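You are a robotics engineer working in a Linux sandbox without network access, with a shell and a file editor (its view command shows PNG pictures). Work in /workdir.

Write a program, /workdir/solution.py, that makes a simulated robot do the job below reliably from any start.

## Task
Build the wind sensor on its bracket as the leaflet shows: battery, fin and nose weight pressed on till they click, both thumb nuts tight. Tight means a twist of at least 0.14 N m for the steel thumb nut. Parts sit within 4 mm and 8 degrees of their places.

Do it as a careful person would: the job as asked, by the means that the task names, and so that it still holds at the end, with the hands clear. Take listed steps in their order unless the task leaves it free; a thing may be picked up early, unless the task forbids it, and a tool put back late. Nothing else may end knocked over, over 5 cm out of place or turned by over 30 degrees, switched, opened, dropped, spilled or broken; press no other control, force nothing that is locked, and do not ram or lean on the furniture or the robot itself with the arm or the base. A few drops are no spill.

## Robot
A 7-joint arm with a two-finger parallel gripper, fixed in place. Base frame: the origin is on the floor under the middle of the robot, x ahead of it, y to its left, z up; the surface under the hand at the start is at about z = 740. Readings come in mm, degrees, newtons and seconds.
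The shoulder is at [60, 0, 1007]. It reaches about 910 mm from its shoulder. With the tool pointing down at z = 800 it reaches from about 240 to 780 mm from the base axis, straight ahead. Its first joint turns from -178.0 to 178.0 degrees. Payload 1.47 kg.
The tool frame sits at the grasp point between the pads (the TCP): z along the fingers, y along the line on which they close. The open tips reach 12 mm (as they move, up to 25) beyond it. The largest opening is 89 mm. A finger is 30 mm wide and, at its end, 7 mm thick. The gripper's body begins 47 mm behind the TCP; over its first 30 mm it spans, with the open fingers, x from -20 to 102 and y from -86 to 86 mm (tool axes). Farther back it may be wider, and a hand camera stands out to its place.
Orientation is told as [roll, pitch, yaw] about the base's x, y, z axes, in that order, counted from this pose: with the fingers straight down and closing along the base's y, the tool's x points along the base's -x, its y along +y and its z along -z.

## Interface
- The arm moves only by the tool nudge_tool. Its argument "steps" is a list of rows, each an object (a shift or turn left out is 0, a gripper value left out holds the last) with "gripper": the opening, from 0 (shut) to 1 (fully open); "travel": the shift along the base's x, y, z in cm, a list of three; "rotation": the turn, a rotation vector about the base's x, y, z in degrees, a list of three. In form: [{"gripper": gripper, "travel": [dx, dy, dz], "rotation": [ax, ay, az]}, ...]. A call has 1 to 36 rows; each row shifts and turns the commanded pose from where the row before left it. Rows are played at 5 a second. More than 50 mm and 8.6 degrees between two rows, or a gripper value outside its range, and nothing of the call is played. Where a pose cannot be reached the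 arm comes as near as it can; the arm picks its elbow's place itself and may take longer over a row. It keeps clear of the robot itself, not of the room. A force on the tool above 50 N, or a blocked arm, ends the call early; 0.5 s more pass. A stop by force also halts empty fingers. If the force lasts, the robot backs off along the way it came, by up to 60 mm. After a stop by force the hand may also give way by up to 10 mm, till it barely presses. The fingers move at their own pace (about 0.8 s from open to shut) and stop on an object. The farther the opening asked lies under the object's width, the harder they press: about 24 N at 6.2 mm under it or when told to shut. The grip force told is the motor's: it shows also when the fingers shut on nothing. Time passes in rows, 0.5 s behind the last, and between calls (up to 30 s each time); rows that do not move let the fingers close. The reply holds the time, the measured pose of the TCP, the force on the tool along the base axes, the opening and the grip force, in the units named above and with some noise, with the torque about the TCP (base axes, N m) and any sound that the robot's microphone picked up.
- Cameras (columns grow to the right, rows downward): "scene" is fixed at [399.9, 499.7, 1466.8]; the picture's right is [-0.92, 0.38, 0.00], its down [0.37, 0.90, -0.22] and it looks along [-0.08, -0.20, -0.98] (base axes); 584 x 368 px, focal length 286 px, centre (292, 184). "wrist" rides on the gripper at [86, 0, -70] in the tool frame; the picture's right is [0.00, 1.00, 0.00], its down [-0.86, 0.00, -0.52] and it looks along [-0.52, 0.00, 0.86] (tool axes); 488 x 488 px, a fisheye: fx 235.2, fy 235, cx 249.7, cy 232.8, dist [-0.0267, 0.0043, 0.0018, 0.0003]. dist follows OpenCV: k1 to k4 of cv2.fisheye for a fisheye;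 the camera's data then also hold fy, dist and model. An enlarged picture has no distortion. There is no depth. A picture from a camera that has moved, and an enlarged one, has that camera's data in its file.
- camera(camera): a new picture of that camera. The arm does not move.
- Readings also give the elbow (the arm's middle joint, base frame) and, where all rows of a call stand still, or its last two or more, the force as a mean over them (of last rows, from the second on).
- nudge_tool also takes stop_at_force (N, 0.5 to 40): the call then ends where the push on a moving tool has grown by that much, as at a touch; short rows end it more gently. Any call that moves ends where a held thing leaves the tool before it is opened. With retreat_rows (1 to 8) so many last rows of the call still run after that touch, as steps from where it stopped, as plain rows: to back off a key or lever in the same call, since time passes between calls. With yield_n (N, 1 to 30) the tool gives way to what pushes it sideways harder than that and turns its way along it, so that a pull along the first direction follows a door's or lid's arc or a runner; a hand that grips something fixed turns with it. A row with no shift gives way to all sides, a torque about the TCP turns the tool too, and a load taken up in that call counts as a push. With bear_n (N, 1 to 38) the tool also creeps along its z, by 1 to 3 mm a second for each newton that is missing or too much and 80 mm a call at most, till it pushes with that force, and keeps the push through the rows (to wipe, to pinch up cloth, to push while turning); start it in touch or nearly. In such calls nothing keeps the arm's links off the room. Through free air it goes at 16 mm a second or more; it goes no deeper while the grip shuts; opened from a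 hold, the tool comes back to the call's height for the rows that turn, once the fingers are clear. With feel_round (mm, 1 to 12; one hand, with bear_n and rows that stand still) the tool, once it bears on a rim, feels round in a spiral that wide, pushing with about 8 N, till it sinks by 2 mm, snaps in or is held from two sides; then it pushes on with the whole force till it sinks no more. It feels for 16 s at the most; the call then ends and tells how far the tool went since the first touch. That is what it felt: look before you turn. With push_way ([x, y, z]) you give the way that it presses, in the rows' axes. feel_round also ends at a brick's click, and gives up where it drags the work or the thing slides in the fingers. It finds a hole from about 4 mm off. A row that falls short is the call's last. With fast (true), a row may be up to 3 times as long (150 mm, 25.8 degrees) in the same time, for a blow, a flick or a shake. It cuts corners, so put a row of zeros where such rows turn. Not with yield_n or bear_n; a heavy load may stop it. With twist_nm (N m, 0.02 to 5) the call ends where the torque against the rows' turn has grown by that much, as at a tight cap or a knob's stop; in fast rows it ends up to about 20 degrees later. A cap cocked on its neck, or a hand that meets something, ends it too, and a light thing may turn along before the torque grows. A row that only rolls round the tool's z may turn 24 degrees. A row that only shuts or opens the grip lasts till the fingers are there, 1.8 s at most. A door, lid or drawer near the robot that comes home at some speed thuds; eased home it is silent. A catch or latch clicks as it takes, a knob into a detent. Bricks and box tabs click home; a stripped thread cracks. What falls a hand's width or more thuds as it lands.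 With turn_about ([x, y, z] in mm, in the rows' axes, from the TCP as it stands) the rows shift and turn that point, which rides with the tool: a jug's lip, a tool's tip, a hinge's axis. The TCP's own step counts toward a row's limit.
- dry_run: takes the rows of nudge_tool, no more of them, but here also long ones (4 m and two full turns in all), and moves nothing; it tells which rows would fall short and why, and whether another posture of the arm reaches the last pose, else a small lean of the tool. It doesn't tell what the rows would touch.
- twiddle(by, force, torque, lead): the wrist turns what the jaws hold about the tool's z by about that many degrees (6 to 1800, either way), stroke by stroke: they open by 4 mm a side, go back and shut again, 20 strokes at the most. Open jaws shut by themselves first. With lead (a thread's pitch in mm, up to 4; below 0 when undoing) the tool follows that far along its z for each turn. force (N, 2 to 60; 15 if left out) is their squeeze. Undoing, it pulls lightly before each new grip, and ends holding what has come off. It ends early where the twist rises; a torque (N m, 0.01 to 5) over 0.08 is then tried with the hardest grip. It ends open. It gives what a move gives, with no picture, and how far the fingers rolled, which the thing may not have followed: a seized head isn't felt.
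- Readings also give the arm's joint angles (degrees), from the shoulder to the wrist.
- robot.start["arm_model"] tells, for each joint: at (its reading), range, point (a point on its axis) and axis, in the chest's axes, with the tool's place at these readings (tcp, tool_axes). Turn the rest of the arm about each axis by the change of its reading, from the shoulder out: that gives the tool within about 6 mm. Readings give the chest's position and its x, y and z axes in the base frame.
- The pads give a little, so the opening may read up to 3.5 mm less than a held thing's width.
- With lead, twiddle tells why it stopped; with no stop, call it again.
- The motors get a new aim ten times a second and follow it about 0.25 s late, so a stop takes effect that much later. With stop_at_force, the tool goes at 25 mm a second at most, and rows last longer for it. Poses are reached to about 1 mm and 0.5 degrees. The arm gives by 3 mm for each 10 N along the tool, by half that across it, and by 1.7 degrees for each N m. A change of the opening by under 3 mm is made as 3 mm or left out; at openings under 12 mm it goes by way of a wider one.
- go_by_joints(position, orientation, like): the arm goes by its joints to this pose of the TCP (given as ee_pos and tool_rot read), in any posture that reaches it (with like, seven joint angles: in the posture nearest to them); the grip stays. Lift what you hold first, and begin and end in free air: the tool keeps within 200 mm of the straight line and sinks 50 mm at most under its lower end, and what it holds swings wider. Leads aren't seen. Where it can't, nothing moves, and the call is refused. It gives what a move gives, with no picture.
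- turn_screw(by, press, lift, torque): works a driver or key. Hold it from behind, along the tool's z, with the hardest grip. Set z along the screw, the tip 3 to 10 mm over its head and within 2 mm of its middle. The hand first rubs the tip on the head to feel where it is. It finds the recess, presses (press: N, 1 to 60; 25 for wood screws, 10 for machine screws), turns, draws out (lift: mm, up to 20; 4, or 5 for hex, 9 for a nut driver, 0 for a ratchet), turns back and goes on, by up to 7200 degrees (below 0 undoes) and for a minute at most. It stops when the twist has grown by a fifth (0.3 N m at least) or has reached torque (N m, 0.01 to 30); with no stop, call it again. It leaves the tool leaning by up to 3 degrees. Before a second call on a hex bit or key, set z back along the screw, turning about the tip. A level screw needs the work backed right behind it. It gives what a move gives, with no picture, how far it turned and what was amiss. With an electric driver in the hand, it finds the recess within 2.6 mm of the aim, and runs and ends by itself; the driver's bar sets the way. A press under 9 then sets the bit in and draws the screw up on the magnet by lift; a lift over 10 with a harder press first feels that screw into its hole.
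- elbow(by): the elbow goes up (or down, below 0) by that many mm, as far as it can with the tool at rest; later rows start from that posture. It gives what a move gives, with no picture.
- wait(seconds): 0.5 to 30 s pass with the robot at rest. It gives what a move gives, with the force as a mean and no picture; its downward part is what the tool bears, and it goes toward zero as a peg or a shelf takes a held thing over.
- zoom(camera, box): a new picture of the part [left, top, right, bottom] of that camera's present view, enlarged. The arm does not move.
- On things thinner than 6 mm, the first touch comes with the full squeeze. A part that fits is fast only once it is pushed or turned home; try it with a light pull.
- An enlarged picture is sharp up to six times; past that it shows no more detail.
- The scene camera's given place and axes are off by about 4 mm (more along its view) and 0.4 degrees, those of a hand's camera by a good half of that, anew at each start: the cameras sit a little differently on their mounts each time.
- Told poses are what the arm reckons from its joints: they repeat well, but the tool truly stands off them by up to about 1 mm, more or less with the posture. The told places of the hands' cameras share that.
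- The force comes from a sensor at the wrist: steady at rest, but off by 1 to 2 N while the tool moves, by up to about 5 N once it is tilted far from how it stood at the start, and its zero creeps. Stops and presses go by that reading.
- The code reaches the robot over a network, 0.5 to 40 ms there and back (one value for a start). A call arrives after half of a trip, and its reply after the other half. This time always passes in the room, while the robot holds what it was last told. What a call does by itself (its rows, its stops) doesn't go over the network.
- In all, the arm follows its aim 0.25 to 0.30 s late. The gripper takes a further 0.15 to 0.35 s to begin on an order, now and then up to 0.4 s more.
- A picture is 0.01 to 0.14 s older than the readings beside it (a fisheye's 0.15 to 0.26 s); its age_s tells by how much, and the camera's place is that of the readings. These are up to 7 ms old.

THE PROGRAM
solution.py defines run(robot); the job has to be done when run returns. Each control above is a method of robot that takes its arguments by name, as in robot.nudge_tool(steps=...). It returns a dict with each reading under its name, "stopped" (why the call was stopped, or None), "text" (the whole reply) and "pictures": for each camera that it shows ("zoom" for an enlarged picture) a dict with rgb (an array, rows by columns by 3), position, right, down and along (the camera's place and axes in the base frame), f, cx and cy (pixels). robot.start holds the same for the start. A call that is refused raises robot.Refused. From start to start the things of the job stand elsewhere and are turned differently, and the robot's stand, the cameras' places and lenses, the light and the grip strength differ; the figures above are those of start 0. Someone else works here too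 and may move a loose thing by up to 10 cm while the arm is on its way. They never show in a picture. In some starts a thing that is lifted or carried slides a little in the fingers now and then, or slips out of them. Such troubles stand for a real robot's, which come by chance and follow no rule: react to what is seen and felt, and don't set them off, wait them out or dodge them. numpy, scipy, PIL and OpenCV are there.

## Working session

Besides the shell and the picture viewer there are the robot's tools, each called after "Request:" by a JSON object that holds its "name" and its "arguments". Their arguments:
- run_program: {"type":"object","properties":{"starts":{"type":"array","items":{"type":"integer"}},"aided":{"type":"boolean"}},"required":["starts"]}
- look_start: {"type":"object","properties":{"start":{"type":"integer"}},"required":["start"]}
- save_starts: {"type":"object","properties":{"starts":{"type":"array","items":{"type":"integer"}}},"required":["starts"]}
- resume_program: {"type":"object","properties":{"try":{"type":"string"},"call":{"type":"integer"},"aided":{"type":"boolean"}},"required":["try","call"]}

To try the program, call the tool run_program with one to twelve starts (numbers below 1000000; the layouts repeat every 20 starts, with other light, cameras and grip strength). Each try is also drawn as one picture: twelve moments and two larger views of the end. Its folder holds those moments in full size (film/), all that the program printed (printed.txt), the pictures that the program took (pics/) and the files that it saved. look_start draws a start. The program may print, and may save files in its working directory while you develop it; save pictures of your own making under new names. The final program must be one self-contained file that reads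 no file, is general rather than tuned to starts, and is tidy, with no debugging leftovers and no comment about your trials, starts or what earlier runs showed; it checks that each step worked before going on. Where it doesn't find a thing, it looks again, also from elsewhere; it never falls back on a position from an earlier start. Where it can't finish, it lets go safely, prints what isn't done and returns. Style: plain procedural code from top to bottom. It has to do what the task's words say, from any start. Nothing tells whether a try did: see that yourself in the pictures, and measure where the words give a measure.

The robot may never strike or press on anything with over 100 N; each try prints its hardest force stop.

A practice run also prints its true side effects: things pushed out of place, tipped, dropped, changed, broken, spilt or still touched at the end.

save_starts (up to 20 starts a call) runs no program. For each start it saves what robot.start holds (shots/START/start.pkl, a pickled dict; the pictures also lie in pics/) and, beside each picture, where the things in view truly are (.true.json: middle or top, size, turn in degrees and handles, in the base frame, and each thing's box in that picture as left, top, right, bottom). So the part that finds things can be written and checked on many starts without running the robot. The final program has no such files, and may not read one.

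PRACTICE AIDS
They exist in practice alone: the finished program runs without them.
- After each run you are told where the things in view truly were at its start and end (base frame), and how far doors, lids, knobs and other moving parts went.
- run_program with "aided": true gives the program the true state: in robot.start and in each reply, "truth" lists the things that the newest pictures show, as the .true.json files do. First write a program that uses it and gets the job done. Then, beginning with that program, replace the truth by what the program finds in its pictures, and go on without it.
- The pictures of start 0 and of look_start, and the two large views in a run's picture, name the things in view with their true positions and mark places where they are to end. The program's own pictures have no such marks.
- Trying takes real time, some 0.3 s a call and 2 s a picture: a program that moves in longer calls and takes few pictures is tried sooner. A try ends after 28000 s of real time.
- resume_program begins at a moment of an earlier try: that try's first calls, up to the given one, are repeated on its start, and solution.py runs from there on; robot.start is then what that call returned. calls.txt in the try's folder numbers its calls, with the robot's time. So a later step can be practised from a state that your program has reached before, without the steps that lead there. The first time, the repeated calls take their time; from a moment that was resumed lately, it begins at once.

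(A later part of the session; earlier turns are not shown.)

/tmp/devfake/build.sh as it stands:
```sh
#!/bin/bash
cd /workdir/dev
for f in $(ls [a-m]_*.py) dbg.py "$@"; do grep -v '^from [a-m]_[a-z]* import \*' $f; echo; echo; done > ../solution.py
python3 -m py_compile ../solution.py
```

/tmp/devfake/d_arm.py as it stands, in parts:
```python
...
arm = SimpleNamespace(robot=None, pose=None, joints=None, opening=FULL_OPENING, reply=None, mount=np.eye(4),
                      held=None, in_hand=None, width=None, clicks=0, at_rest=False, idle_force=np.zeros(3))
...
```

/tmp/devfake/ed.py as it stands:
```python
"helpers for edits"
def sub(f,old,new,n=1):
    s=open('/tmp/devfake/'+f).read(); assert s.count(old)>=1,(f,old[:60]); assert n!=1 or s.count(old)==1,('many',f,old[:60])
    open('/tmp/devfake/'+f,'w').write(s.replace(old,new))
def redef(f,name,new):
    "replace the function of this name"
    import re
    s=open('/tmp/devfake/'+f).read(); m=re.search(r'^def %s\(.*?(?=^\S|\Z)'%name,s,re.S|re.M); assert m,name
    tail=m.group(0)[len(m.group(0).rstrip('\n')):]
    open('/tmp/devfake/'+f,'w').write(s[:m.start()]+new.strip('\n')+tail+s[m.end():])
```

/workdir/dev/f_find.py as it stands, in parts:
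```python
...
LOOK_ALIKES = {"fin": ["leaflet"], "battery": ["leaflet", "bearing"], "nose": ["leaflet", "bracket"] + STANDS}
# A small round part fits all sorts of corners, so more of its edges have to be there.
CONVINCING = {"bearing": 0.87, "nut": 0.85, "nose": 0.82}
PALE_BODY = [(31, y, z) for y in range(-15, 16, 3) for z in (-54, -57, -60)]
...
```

```bash
cd /workdir/dev; head -c 29000 h_job.py
```

```text
from g_plan import *
# ---------------------------------------------------------------- the leaflet's steps

def post(x, z):
    return [(x - 20, 0, z), (x + 20, 0, z), (x, 20, z), (x, -20, z), (x, 0, z + 51)]


def step(kind, base, seat, entry, rests_at, focus, dip=0.0):
    """One part's place on its base. It starts to go in at entry mm over its seat, and sinks to rests_at unforced.

    focus holds the points of the base to look at before it goes in; the base may dip by some mm at a touch.
    """
    return SimpleNamespace(kind=kind, base=base, seat=seat, entry=entry, rests_at=rests_at, focus=focus, dip=dip,
                           name=None, fast=False, done=False)


HOLDER, LOW_POST, TALL_POST = [(x, y, 43 + 12 * (x * y > 0)) for x in (-24, 24) for y in (-17, 17)], post(-120, 56), post(120, 90)
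STEPS = [step("battery", "bracket", shift(z=42), 14, 9, HOLDER),
         step("bearing", "bracket", shift(-120, 0, 46), 60, 0, LOW_POST),
         step("bearing", "bracket", shift(120, 0, 80), 60, 0, TALL_POST),
         step("hub", "bracket", shift(*AXLES["hub"]), 38, 0, LOW_POST),
         *[step("cup", "hub", socket, 11, 0, None) for socket in SOCKETS],
         step("vane", "bracket", shift(*AXLES["vane"]), 38, 0, TALL_POST),
         step("nut", "bracket", shift(-120, 0, 97), 9, 6, LOW_POST),
         step("nut", "bracket", shift(120, 0, 131), 9, 6, TALL_POST),
         step("nose", "vane", shift(-52, 0, 12), 12.5, 3, [(-66, -13, 0), (-66, 13, 26), (-38, 13, 0), (-38, -13, 26)]),
         step("fin", "vane", shift(111, 0, 16), 12, 3.5, [(85, -12, 0), (85, 12, 16), (135, 12, 0), (135, -12, 16)], 8)]
PARTS = ["battery", "bearing 1", "bearing 2", "hub", "cup 1", "cup 2", "cup 3", "vane", "nut 1", "nut 2", "nose", "fin"]
FITS_AS_IT_FELL = ("cup", "vane", "fin")
PROBES = [(0, 0), (2.2, 0), (-2.2, 0), (0, 1.3), (0, -1.3), (4.4, 0), (-4.4, 0)]
HANDY = 14.0
TRIES = 12
lost = {}


def seat_of(todo):
    return world[todo.base].pose @ todo.seat


def loaded_seat(todo):
    """The seat as it stands under a push: the vane has play on its post and dips at its tail."""
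    if not todo.dip:
        return seat_of(todo)
    base = world[todo.base].pose
    return upright(apply(base, [0, 0, 14]), yaw_of(base)) @ turn(y=2) @ shift(z=-14) @ todo.seat @ turn(y=1)


# ---------------------------------------------------------------- finding the bracket and the parts

def go_round(middle, distance, *names):
    """Takes the camera to one side of a point after the other, where it can; first to those with a good sight of the named thing."""
    sides = list(np.array([180, 80, 280, 20, 130, 230, 330]) + chance.uniform(-15, 15))
    for share in (0.7, 0.3, 0.0):
        for side, far, lean in itertools.product(sides, (1, 1.4), (0, 15, 30, 45)):
            T = looking_at(middle, azimuth(middle) + side, far * distance, lean, azimuth(middle))
            if (side in sides and (not names or in_sight(body_of(names[0]), T, *names) >= share)
                    and stance(T, arm.opening, obstacles())[0] < 4):
                sides.remove(side)
                travel(T)
                yield


def middle_of(name):
    return apply(world[name].pose, world[name].model.skin.mean(0))


def locate_bracket():
    """Finds the bracket and the leaflet behind it, and learns from the bracket how the camera sits."""
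    world.clear()
    arm.mount, start = np.eye(4), azimuth(arm.pose[:3, 3])
    if not (find(["bracket"], 0.6 * start) or find(["bracket"], -0.6 * start)):
        raise Trouble("the bracket isn't to be seen")
    bracket, found = world["bracket"], []
    bracket.pose = upright((*bracket.pose[:2, 3], TABLE), yaw_of(bracket.pose))
    for by in (0, -25, 25, -50, 50):
        chart = wide_look(overlook(azimuth(apply(bracket.pose, [0, 300, 0])) + by, 540, 370, 35))
        found += [leaflet_pose(chart)] if chart else []
        if found and found[-1][0] > 0.35:
            break
    score, pose = max(found, key=lambda pair: pair[0], default=(0, None))
    say('leaflet', score)  # DBG
    if score > 0.1:
        world["leaflet"] = SimpleNamespace(model=LEAFLET, pose=pose, base=None)
    views = [snap(apply(bracket.pose, focus), 7) for _ in itertools.islice(go_round(apply(bracket.pose, [0, 0, 70]), 230), 4)
             for focus in (HOLDER, LOW_POST, TALL_POST)]
    if len(views) < 6:
        raise Trouble("the bracket can't be seen from enough sides")
    arm.mount, bracket.pose = calibrate(BRACKET, bracket.pose, views)
    say('mount', offset(np.eye(4), arm.mount), bracket.pose[:3, 3], yaw_of(bracket.pose), len(views))  # DBG
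    if fit(BRACKET, bracket.pose, views, STANDING, 1).support < 0.75:
        raise Trouble("what was taken for the bracket doesn't look like it from near by")


def loose(kind=None):
    return [name for name in PARTS if name in world and not world[name].base and kind in (None, kind_of(name))]


def forget(name):
    lost[name] = world.pop(name).pose[:3, 3]
    if name == "fin":
        world.pop("fin stand", None)


def examine(name, spot):
    """Looks at a spot from three sides; tells whether the part lies there."""
    model = KINDS[kind_of(name)][0]
    middle = model.skin.mean(0)
    size = norm(model.skin - middle).max()
    world[name] = item = SimpleNamespace(model=model, pose=shift(*spot - middle), base=None)
    try:
        views = [snap(spot, 1.2 * size + 15) for _ in itertools.islice(go_round(spot, 150 + size, name), 3)]
    finally:
        del world[name]
    item.pose = identify(kind_of(name), spot, views) if len(views) > 1 else None
    if item.pose is not None:
        world[name] = item
        del lost[name]
    return name in world


def find_again(name):
    """Looks for a part that was lost; it may have fallen, or have been moved with its stand."""
    checked = []
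    for T in overlooks(azimuth(lost[name])):
        chart = wide_look(T)
        if chart:
            survey(chart, STANDS)
        for spot in patches(chart, kind_of(name), lost[name])[:2] if chart else []:
            if sum(norm(spot - other) < 40 for other in checked) < 2:
                checked.append(spot)
                if examine(name, spot):
                    return


def check_up_on(names):
    """Looks from two sides whether these loose parts lie as noted; forgets those that don't."""
    for name in names:
        views = [picture_of(name, 20) for _ in itertools.islice(go_round(middle_of(name), 170, name), 2)]
        if views and not measure_on_table(name, views):
            forget(name)


def missing_parts():
    return [name for name in PARTS if name not in world]


def find_parts():
    """Looks for the parts whose places aren't known; one that was lost may have fallen over."""
    if unseen := [name for name in missing_parts() if name not in lost]:
        find(unseen + STANDS, azimuth(world["bracket"].pose[:3, 3]))
        lost.update({name: world["bracket"].pose[:3, 3] for name in unseen if name not in world})
        check_up_on([name for name in unseen if name in world and (name == "fin" or world[name].support < 0.76)])
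    for name in missing_parts():
        find_again(name)
    if missing_parts():
        raise Trouble("not to be seen: " + ", ".join(missing_parts()))


# ---------------------------------------------------------------- moving parts about

def pick(plan):
    name, grip, before = plan.name, plan.grip, world[plan.name].pose
    item = world[name]
    hover(name, grip)
    hidden = in_sight(body_of(name), arm.pose, name) < 0.6
    if hidden or not measure_on_table(name, [picture_of(name)]):
        hidden = True
        check_up_on([name])
    if name not in world:
        raise Trouble(f"the {name} is no longer where it was")
    moved = cdist(apply(item.pose, item.model.skin[::5]), apply(before, item.model.skin)).min(1).max()
    if moved > 8 or item.pose[:3, 2] @ before[:3, 2] < 0.9 or not postures(item.pose @ grip.tool, 0.999):
        raise Trouble(f"the {name} doesn't lie as it seemed to")
    tried[name, id(grip)] += 1
    if hidden:
        hover(name, grip)
    take_hold(name, grip)
    start_carrying(name, grip)
    if plan.out.any() and feel_to(shift(*plan.out + 2 * UP) @ arm.aim, 8, 4) > 3:
        let_go()
        raise Trouble(f"the {name} is caught")
    go_straight(shift(z=20) @ arm.aim, 7)
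    measure_in_hand()


def set_down(place, height=15.0):
    """Brings the held part to this height over a place, and lowers it by feel."""
    name, item = arm.held, world[arm.held]
    on_table = shift(z=TABLE + item.model.rests[rest_of(item.model, place)][2, 3] - place[2, 3]) @ place
    travel(shift(z=height) @ place @ inverse(arm.in_hand))
    find_in_hand()
    if feel_to(shift(z=9) @ place @ inverse(arm.in_hand), 4, 4) < 3:
        feel_to(shift(z=-3) @ on_table @ inverse(arm.in_hand), 3, 1.5)
    let_go()
    item.pose = on_table
    if not measure_on_table(name, [picture_of(name)]):
        forget(name)
        raise Trouble(f"the {name} didn't stay as it was set down")


def is_caught():
    """Draws the held part straight up if it touches something; tells whether it won't come."""
    touches = clearance(arm.pose, arm.joints, arm.opening, obstacles(), arm.held) < 3
    return touches and feel_to(shift(z=65) @ arm.aim, 8, 4) > 58


def free_the_hand():
    """After a mishap: sets down what is held, as upright as can be, or notes that it is gone."""
    name = arm.held
    was_seen = name and find_in_hand()
    if name and (arm.opening < 1.5 or is_caught()):
        let_go()
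        forget(name)
    elif name:
        points, height = obstacles(), 15 if was_seen else 70
        for rest, rise in itertools.product(range(len(world[name].model.rests)), (1, 6, 12, 25)):
            places = spare_places(name, rest, rise)
            costs = [stance(place @ inverse(arm.in_hand), arm.opening + 10, points, height)[0] for place in places]
            if min(costs, default=np.inf) < np.inf:
                return set_down(places[int(np.argmin(costs))], height)
        raise Trouble(f"there is no way to set the {name} down")
    elif arm.width is not None:
        let_go()


def plan_aside(name):
    """A plan to set a part down in a spare place, as upright as can be."""
    plan = None
    if not has_fallen(name):
        places = spare_places(name, 0, 1)
        plan = best_grip(name, places, "plain", HANDY) or best_grip(name, places, "fine")
    for rest in range(len(world[name].model.rests)):
        plan = plan or best_grip(name, spare_places(name, rest, 6), "fallen")
    return plan


def drag(name):
    """Draws a part that no grip suits to a better place, with the shut fingers bearing on it."""
    plan = best_drag(name)
    if plan is None:
        forget(name)
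        raise Trouble(f"there is no way to take the {name}")
    T, v = plan
    say('drag', name, T[:3, 3], lean_of(T), v)  # DBG
    set_grip(0)
    travel(shift(z=20) @ T)
    feel_to(shift(z=-4) @ T, 3)
    play(between(arm.aim, shift(*v) @ arm.aim, 4), bear_n=float(np.clip(4 + arm.idle_force[2], 1, 38)), push_way=[0, 0, -1])
    feel_to(shift(z=30) @ arm.aim, 15, 8)
    set_grip(30)
    put(name, shift(*v) @ world[name].pose)
    forget(name)
    raise Trouble(f"the {name} had to be dragged, and has to be found anew")


def is_hemmed_in(name, other):
    """Whether a part could be taken if another one weren't there."""
    item = world.pop(other)
    plan = plan_aside(name)
    world[other] = item
    return plan is not None


def move_aside(name):
    """Sets a part down where it is easier to take; if it is hemmed in, its neighbour instead."""
    gap = lambda other: cdist(body_of(other), body_of(name)).min()
    neighbours = [other for other in sorted(loose(), key=gap) if other != name and gap(other) < 70]
    plan = plan_aside(name) or next((plan_aside(other) for other in neighbours if is_hemmed_in(name, other)), None)
    if plan is None:
        return drag(name)
    say('aside', plan.name, plan.cost, plan.grip.cost, plan.out, plan.place[:3, 3], lean_of(plan.place))  # DBG
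    pick(plan)
    set_down(plan.place)


def is_in_the_way(name):
    """Whether a part would be hard to get at once the steps before its own are done."""
    item, kind, poses = world[name], kind_of(name), {"bracket": world["bracket"].pose}
    if kind == "fin" or cdist(apply(item.pose, item.model.skin[::9])[:, :2], apply(poses["bracket"], SENSOR.skin)[:, :2]).min() > 80:
        return False
    stand_ins = {}
    for i, each in enumerate(STEPS[:max(i for i, each in enumerate(STEPS) if each.kind == kind)]):
        poses[each.kind] = poses[each.base] @ each.seat
        stand_ins[i] = SimpleNamespace(model=ROTOR if (each.kind, kind) == ("hub", "cup") else KINDS[each.kind][0], pose=poses[each.kind])
    world.update(stand_ins)
    plan = best_grip(name, [shift(z=5) @ item.pose], "fallen" if has_fallen(name) else "plain", HANDY)
    for key in stand_ins:
        del world[key]
    return plan is None


def make_room():
    """Stands fallen parts up again, and draws out those that the sensor would come to overhang."""
    find_parts()
    for name in loose():
        item = world[name]
        for _ in range(4):
            if item.pose is getattr(item, "at_hand", None):
                break
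            if has_fallen(name) and kind_of(name) not in FITS_AS_IT_FELL or is_in_the_way(name):
                move_aside(name)
            else:
                item.at_hand = item.pose


# ---------------------------------------------------------------- turning the hub and the vane

def spin_model(rotor, by):
    """Turns the hub or the vane in the mind alone."""
    put(rotor, pivoted(world[rotor].pose, shift(*world[rotor].pose[:3, 3]), "z", [by])[0])


def swing(rotor, by):
    """Turns the hub or the vane on its post."""
    cups = riders_of("hub") if rotor == "hub" else []
    if rotor == "vane":
        holds = [("vane", pinch((x, 0, 2), yaw, lean, 11.8)) for x in (45, 70) for yaw in (0, 180) for lean in range(-30, 31, 10)]
    else:
        holds = [(cup, pinch((12, 0, 3), yaw, lean, 11.2)) for cup in cups for yaw in (0, 180) for lean in (0, -10, 10)]
    axis, best = shift(*world[rotor].pose[:3, 3]), (np.inf,)
    angles = np.linspace(0, by, int(abs(by) / 6) + 2)[1:]
    for name, grip in holds or [("hub", grip) for grip in grips_for("hub", "plain")[:72]]:
        T = world[name].pose @ grip.tool
        cost, joints = stance(T, grip.opening, obstacles(name))
        way = way_through(T, joints, pivoted(T, axis, "z", angles)) if cost + grip.cost < best[0] else None
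        if way_is_clear(way, grip.opening, obstacles(rotor, *riders_of(rotor))):
            cost += grip.cost + stance(way[-1][0], grip.opening, obstacles(rotor, *riders_of(rotor)))[0]
            best = min(best, (cost, name, grip), key=lambda entry: entry[0])
    if best[0] == np.inf:
        if abs(by) < 30:
            raise Trouble(f"there is no way to turn the {rotor}")
        swing(rotor, by / 2)
        return swing(rotor, by / 2)
    _, name, grip = best
    say('swing', rotor, by, name, best[0])  # DBG
    hover(name, grip)
    if not measure_base(rotor):
        look_over(rotor)
        raise Trouble(f"the {rotor} didn't stand as it seemed to")
    take_hold(name, grip)
    if name in cups:
        bear_down(6, 5)
    start = arm.pose
    stopped = play(pivoted(arm.aim, axis, "z", angles))["stopped"]
    spin_model(rotor, rotvec(arm.pose @ inverse(start))[2])
    let_go()
    if not measure_base(rotor):
        look_over(rotor)
    if stopped:
        raise Trouble(f"the {rotor} didn't turn as it should")


def look_over(base, focus=None):
    """Measures the bracket, the hub or the vane from farther off, from one side after the other until it is seen."""
    middle = apply(world[base].pose, np.mean(focus or [(0, 0, 14)], 0))
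    if not any(measure_base(base, focus, i > 0) for i, _ in enumerate(go_round(middle, 190))):
        raise Trouble(f"the {base} isn't seen where it should be")


def square_up(rotor):
    """Turns the hub or the vane to stand as the leaflet draws it."""
    look_over(rotor)
    for _ in range(3):
        by = wrap(yaw_of(world["bracket"].pose) - yaw_of(world[rotor].pose), world[rotor].model.symmetry)
        if abs(by) > 2:
            swing(rotor, by)


# ---------------------------------------------------------------- fitting a part

def plan_step(todo):
    """The cheapest plan for a step: which part, which grip, and how far its base is turned first."""
    turns = {"hub": range(-165, 181, 15), "vane": range(-150, 181, 30)}.get(todo.base, [0])
    toll = {"hub": 1.0, "vane": 6.0}.get(todo.base, 0.0)
    best, limit = None, np.inf
    for by, name in itertools.product(sorted(turns, key=abs), loose(todo.kind)):
        fallen, extra = has_fallen(name), (toll + abs(by) / 150) * (by != 0)
        if fallen and todo.kind not in FITS_AS_IT_FELL:
            continue
        spin_model(todo.base, by) if by else None
        places = spun(loaded_seat(todo), 30 if fallen and todo.kind == "vane" else world[name].model.symmetry)
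        most = limit - extra if fallen or todo.kind == "fin" else min(limit - extra, HANDY)
        can_press = todo.kind != "fin" or square_grip(name, loaded_seat(todo))
        plan = can_press and best_grip(name, places, "fallen" if fallen else "fit", most, todo.entry + todo.dip + 14)
        if plan:
            plan.by, plan.spin = by, inverse(loaded_seat(todo)) @ plan.place
            best, limit = plan, plan.cost + extra
        spin_model(todo.base, -by) if by else None
    return best


def height_over(todo):
    return offset(loaded_seat(todo), arm.pose @ arm.in_hand)[2]


def rise_to(todo, height):
    go_straight(shift(*loaded_seat(todo)[:3, 2] * (height - height_over(todo))) @ arm.aim, 6)


def probe(todo, over):
    """Lowers the held part gently along the poses over(height); tells whether it went in."""
    go_straight(over(todo.entry + todo.dip + 2.5))
    feel_to(over(todo.entry - 6), 3, 1)
    if height_over(todo) < todo.entry - 5:
        feel_to(over(todo.rests_at - 2), 4, 2.5)
    say('felt', offset(over(0) @ arm.in_hand, arm.pose @ arm.in_hand), np.subtract(arm.reply['wrist_force'], arm.idle_force))  # DBG
    stalls = 2 * (todo.dip > 0 and height_over(todo) > todo.entry - 3)
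    while height_over(todo) > todo.rests_at + 1.2 and stalls < 2:
        before = height_over(todo)
        bear_down(4 + 2 * stalls, 6, yield_n=1)
        stalls += height_over(todo) > before - 0.7
        say('borne', offset(over(0) @ arm.in_hand, arm.pose @ arm.in_hand), np.subtract(arm.reply['wrist_force'], arm.idle_force))  # DBG
    return height_over(todo) < todo.rests_at + 1.7


def lower_into(todo, spin):
    """Brings the held part over its seat and lowers it until it rests there."""
    def over(height, x=0.0, y=0.0):
        return loaded_seat(todo) @ shift(x, y) @ spin @ shift(z=height) @ inverse(arm.in_hand)

    top = todo.entry + todo.dip
    for _ in range(3):
        travel(over(top + 14))
        measure_in_hand()
        if not measure_base(todo.base, todo.focus):
            look_over(todo.base, todo.focus)
            travel(over(top + 14))
            measure_in_hand()
        go_straight(over(top + 5), 8)
        measure_in_hand()
        way = straight_way(arm.pose, arm.joints, over(0))
        if (not way or clearance(*way[-1], arm.opening, obstacles()) < -0.5
                or todo.kind == "nut" and norm(apply(arm.in_hand, [0, 0, 9.5])[:2]) > 1.5):
            raise Trouble(f"the {arm.held} sits too awkwardly in the hand")
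        for x, y in PROBES if todo.kind == "fin" else PROBES[:1]:
            if probe(todo, functools.partial(over, x=x, y=y)):
                carry_along()
                world[arm.held].base, arm.held = todo.base, None
                return
            rise_to(todo, top + 4)
    raise Trouble(f"the {arm.held} doesn't go in")


def bring_part(todo):
    make_room()
    for _ in range(3):
        if plan := plan_step(todo):
            break
        move_aside(loose(todo.kind)[0])
    else:
        raise Trouble(f"there is no way to bring the {todo.kind} to its place")
    say('plan', plan.name, plan.cost, plan.grip.cost, plan.by, plan.out)  # DBG
    if plan.by:
        swing(todo.base, plan.by)
    pick(plan)
    todo.name, todo.fast, arm.clicks = plan.name, False, 0
    lower_into(todo, plan.spin)


def square_grip(name, pose):
    """The best grip with which to press or turn a part at this pose; None where there is none."""
    points, best = obstacles(name), (np.inf, None)
    for grip in grips_for(kind_of(name), "square"):
        if grip.cost < min(best[0], 8.5):
            best = min(best, (grip.cost + stance(pose @ grip.tool, grip.opening, points)[0], grip), key=lambda entry: entry[0])
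    return best[1]


def take_again(todo):
    """Takes hold of a part that is on its base, as squarely as can be."""
    name = todo.name
    grip = square_grip(name, world[name].pose)
    if grip is None:
        raise Trouble(f"there is no way to take hold of the {name} again")
    hover(name, grip)
    if todo.kind != "fin":
        measure(name, [picture_of(name)], LOOSE)
    take_hold(name, grip)
    return grip


def twiddle(way):
    """Turns the nut in the fingers, down the thread or back; tells whether the turning came to a stop."""
    for _ in range(5):
        reply = note(arm.robot.twiddle(by=1800 * way, force=15, torque=0.22 if way > 0 else 1.0, lead=way))
        arm.aim = arm.pose
        say('twiddle', reply['stopped'], reply.get('fingers rolled'), arm.pose[2, 3] - TABLE, reply['moment'])  # DBG
        if reply["stopped"]:
            return way < 0 or "torque" in reply["stopped"]
    return False


def seat_again(todo):
    """Lifts a part that sits badly and lowers it anew. One that withstands a light pull is left in."""
    item, grip = world[todo.name], take_again(todo)
    start = arm.aim
    start_carrying(todo.name, grip)
    if todo.kind == "nut" and todo.fast:
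        todo.fast = not twiddle(-1)
        set_grip(0)
    if feel_to(shift(z=8 + 0.07 * norm(todo.seat[:2, 3]) * (todo.base != "bracket")) @ arm.aim, 6, 1) > 4:
        go_straight(start)
        arm.held, arm.clicks = None, 1
        return
    item.base, todo.fast, arm.clicks = None, False, 0
    rise_to(todo, todo.entry + todo.dip + 6)
    measure_in_hand()
    lower_into(todo, inverse(seat_of(todo)) @ nearest_seat(todo))


def is_held_squarely(todo):
    """Whether the hand can turn or press a part as it holds it: from above, and the fin low down over its tongue."""
    pads = apply(inverse(arm.in_hand), [0, 0, 10])
    if todo.kind == "fin" and not (arm.width < 10 and abs(pads[0]) < 8 and pads[2] < 42):
        return False
    return arm.pose[2, 2] < (-0.998 if todo.kind == "nut" else -0.74)


def make_fast(todo):
    """Screws a nut tight, or presses a part till it clicks; tells whether that came about."""
    if todo.rests_at == 0:
        return True
    start = arm.pose
    if not is_held_squarely(todo):
        if todo.kind == "nut":
            note(arm.robot.twiddle(by=170, force=15, lead=1))
            arm.aim = arm.pose
        else:
            bear_down(5, 5)
        let_go()
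        if todo.base != "bracket":
            check_seat(todo)
        take_again(todo)
        start = loaded_seat(todo) @ inverse(seat_of(todo)) @ arm.pose
    if todo.kind == "nut":
        return twiddle(1)
    for force in (6, 13, 20, 26, 32):
        if not arm.clicks:
            bear_down(force, at=shift(z=arm.pose[2, 3] - start[2, 3]) @ start)
    return arm.clicks > 0


def check_seat(todo):
    """Looks whether the part that was just let go of is still in its place."""
    put(todo.name, nearest_seat(todo))
    if todo.base != "bracket":
        look_over(todo.base, todo.focus)
    if not (measure_base(todo.name) if todo.name in AXLES else measure(todo.name, [picture_of(todo.name)], LOOSE)):
        raise Trouble(f"the {todo.name} isn't seen in its place")


def nearest_seat(todo):
    """Of the poses in which a part is rightly seated, the one nearest to its own."""
    item = world[todo.name]
    return min(spun(seat_of(todo), 1 if todo.kind == "vane" else item.model.symmetry), key=lambda T: norm(offset(T, item.pose)[3:]))


def sits_right(todo):
    off = inverse(seat_of(todo)) @ world[todo.name].pose
    say('sits', todo.name, off[:3, 3], lean_of(off))  # DBG
    return todo.fast and norm(off[:2, 3]) < 3.5 and off[2, 3] < 3 and lean_of(off) < 9


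def is_at_seat(todo):
    """Looks at a seat from two sides; tells whether its part is there, however it sits."""
    name, seat, views = todo.name, seat_of(todo), []
    item = world.setdefault(name, SimpleNamespace(model=KINDS[todo.kind][0], pose=seat))
    item.base = None
    for _ in itertools.islice(go_round(apply(seat, item.model.skin.mean(0)), 170), 2):
        measure_base(todo.base, todo.focus)
        if not (name in AXLES and measure_base(name, any_way=True)):
            put(name, nearest_seat(todo))
        views.append(picture_of(name, 16))
    seat = nearest_seat(todo)
    yaws, tilts = range(-21, 22, 3) if name == "vane" else [0], (-10, 0, 10)
    guesses = [seat @ shift(z=z) @ turn(z=yaw) @ turn(x, y) for z, yaw, x, y
               in itertools.product(range(0, int(todo.entry) + 9, 4), yaws, tilts, tilts)]
    fits = [fit(item.model, item.pose, views, LOOSE, 3, others_than(name)), search(item.model, guesses, views, LOOSE, 2.5, others_than(name))]
    found = refine(item.model, max(fits, key=lambda found: found.support), views, others_than(name))
    say('review', name, views[0].n, offset(seat, found.pose), found.support)  # DBG
    if is_convincing(todo.kind, found, views, name):
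        item.pose, item.base = found.pose, todo.base
        lost.pop(name, None)
    else:
        lost.setdefault(name, world.pop(name).pose[:3, 3])
    return name in world


def fit_part(todo):
    """Does one step of the leaflet, or what is left of it."""
    todo.done = False
    if todo.name in lost and norm(lost[todo.name] - seat_of(todo)[:3, 3]) > 90:
        find_again(todo.name)
    if todo.name and (todo.name in loose() or not is_at_seat(todo)):
        find_parts()
        todo.name = None
    if not todo.name:
        bring_part(todo)
    elif sits_right(todo):
        todo.done = True
        return
    else:
        seat_again(todo)
    todo.fast = make_fast(todo)
    let_go()
    check_seat(todo)
    todo.done = sits_right(todo)
    if not todo.done:
        raise Trouble(f"the {todo.name} doesn't seem to sit right")


def persist(action, *arguments):
    """Tries an action several times, putting things right in between."""
    mishap = None
    for tries_left in range(TRIES - 1, -1, -1):
        try:
            free_the_hand()
            if mishap is not None:
                check_up_on([name for name in loose() if norm((middle_of(name) - mishap)[:2]) < 150])
            return action(*arguments)
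        except (Trouble, ValueError, arm.robot.Refused) as trouble:
            print(f"{action.__name__}: {trouble}")
            say('TROUBLE', trouble)  # DBG
            mishap = arm.pose[:3, 3]
            if not tries_left:
                raise


def withdraw():
    """Leaves the hand empty and clear of the work, as far as that can be done."""
    with contextlib.suppress(Trouble, arm.robot.Refused):
        free_the_hand()
    with contextlib.suppress(Trouble, arm.robot.Refused):
        if arm.held:
            feel_to(shift(z=TABLE - arm.pose[2, 3]) @ arm.aim, 3, 4)
            let_go()
        travel(overlook(azimuth(arm.pose[:3, 3])))


def run(robot):
    learn_arm(robot)
    arm.robot = Logged(robot)  # DBG
    try:
        persist(locate_bracket)
        persist(find_parts)
        build()
        print("The wind sensor is built.")
    except (Trouble, robot.Refused) as trouble:
        undone = [todo.kind for todo in STEPS if not todo.done] or ["squaring up the hub and the vane"]
        print(f"Given up: {trouble}. Not done: {', '.join(undone)}.")
    withdraw()


def build(first=0):
    for i, todo in enumerate(STEPS):
        if i < first: continue
        checkpoint(str(i))  # DBG
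        if todo.kind == "vane":
            persist(square_up, "hub")
        persist(fit_part, todo)
    checkpoint('e')  # DBG
    for todo in STEPS:
        if todo.kind == "cup":
            persist(fit_part, todo)
    persist(square_up, "hub")
    persist(square_up, "vane")
```

```bash
cd /workdir/dev; cp -r /workdir/dev /workdir/dev_bak7 2>/dev/null; cat ed.py; cat > p1.py <<'E'
from ed import *
sub('f_find.py','''# A small round part fits all sorts of corners, so more of its edges have to be there.
CONVINCING = {"bearing": 0.87, "nut": 0.85, "nose": 0.82}''','''# The share of its edges that has to show for a part to count as found; a small round one fits all sorts of corners.
CONVINCING = {"bearing": 0.87, "nut": 0.85, "nose": 0.82, "fin": 0.66}''')
sub('h_job.py','''    except (Trouble, robot.Refused) as trouble:
        undone''','''    except Exception as trouble:
        import traceback; traceback.print_exc(file=arm.robot.f)  # DBG
        undone''')
E
python3 p1.py; ./build.sh; time OMP_NUM_THREADS=1 python3 fake.py '[6]' 2>&1 | tail -8
```

```text
"helpers for edits"
def sub(f,old,new,n=1):
    s=open('/workdir/dev/'+f).read(); assert s.count(old)>=1,(f,old[:60]); assert n!=1 or s.count(old)==1,('many',f,old[:60])
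    open('/workdir/dev/'+f,'w').write(s.replace(old,new))
def redef(f,name,new):
    "replace the function of this name"
    import re
    s=open('/workdir/dev/'+f).read(); m=re.search(r'^def %s\(.*?(?=^\S|\Z)'%name,s,re.S|re.M); assert m,name
    tail=m.group(0)[len(m.group(0).rstrip('\n')):]
    open('/workdir/dev/'+f,'w').write(s[:m.start()]+new.strip('\n')+tail+s[m.end():])
6 65s battery 6 0 0|bearing 1 2 0 0|bearing 2 8 5 0|hub 1 0 0 [15  0  0]|cup 2 1 0 -75|swing hub -75 hub 0|cup 3 2 0 -75|swing hub -75 cup 2 3|<cup 3 e137 z248>|<cup 3 e137 z248>|cup 1 2 0 180|swing hub 180 cup 3 3|<cup 1 e15 z163>|swing hub -30 cup 1 3|vane 0 0 0|nut 1 3 2 0|nut 2 3 2 0|nose 1 0 0|fin 1 0 0
real	1m6.434s
user	1m2.737s
sys	0m0.163s
```

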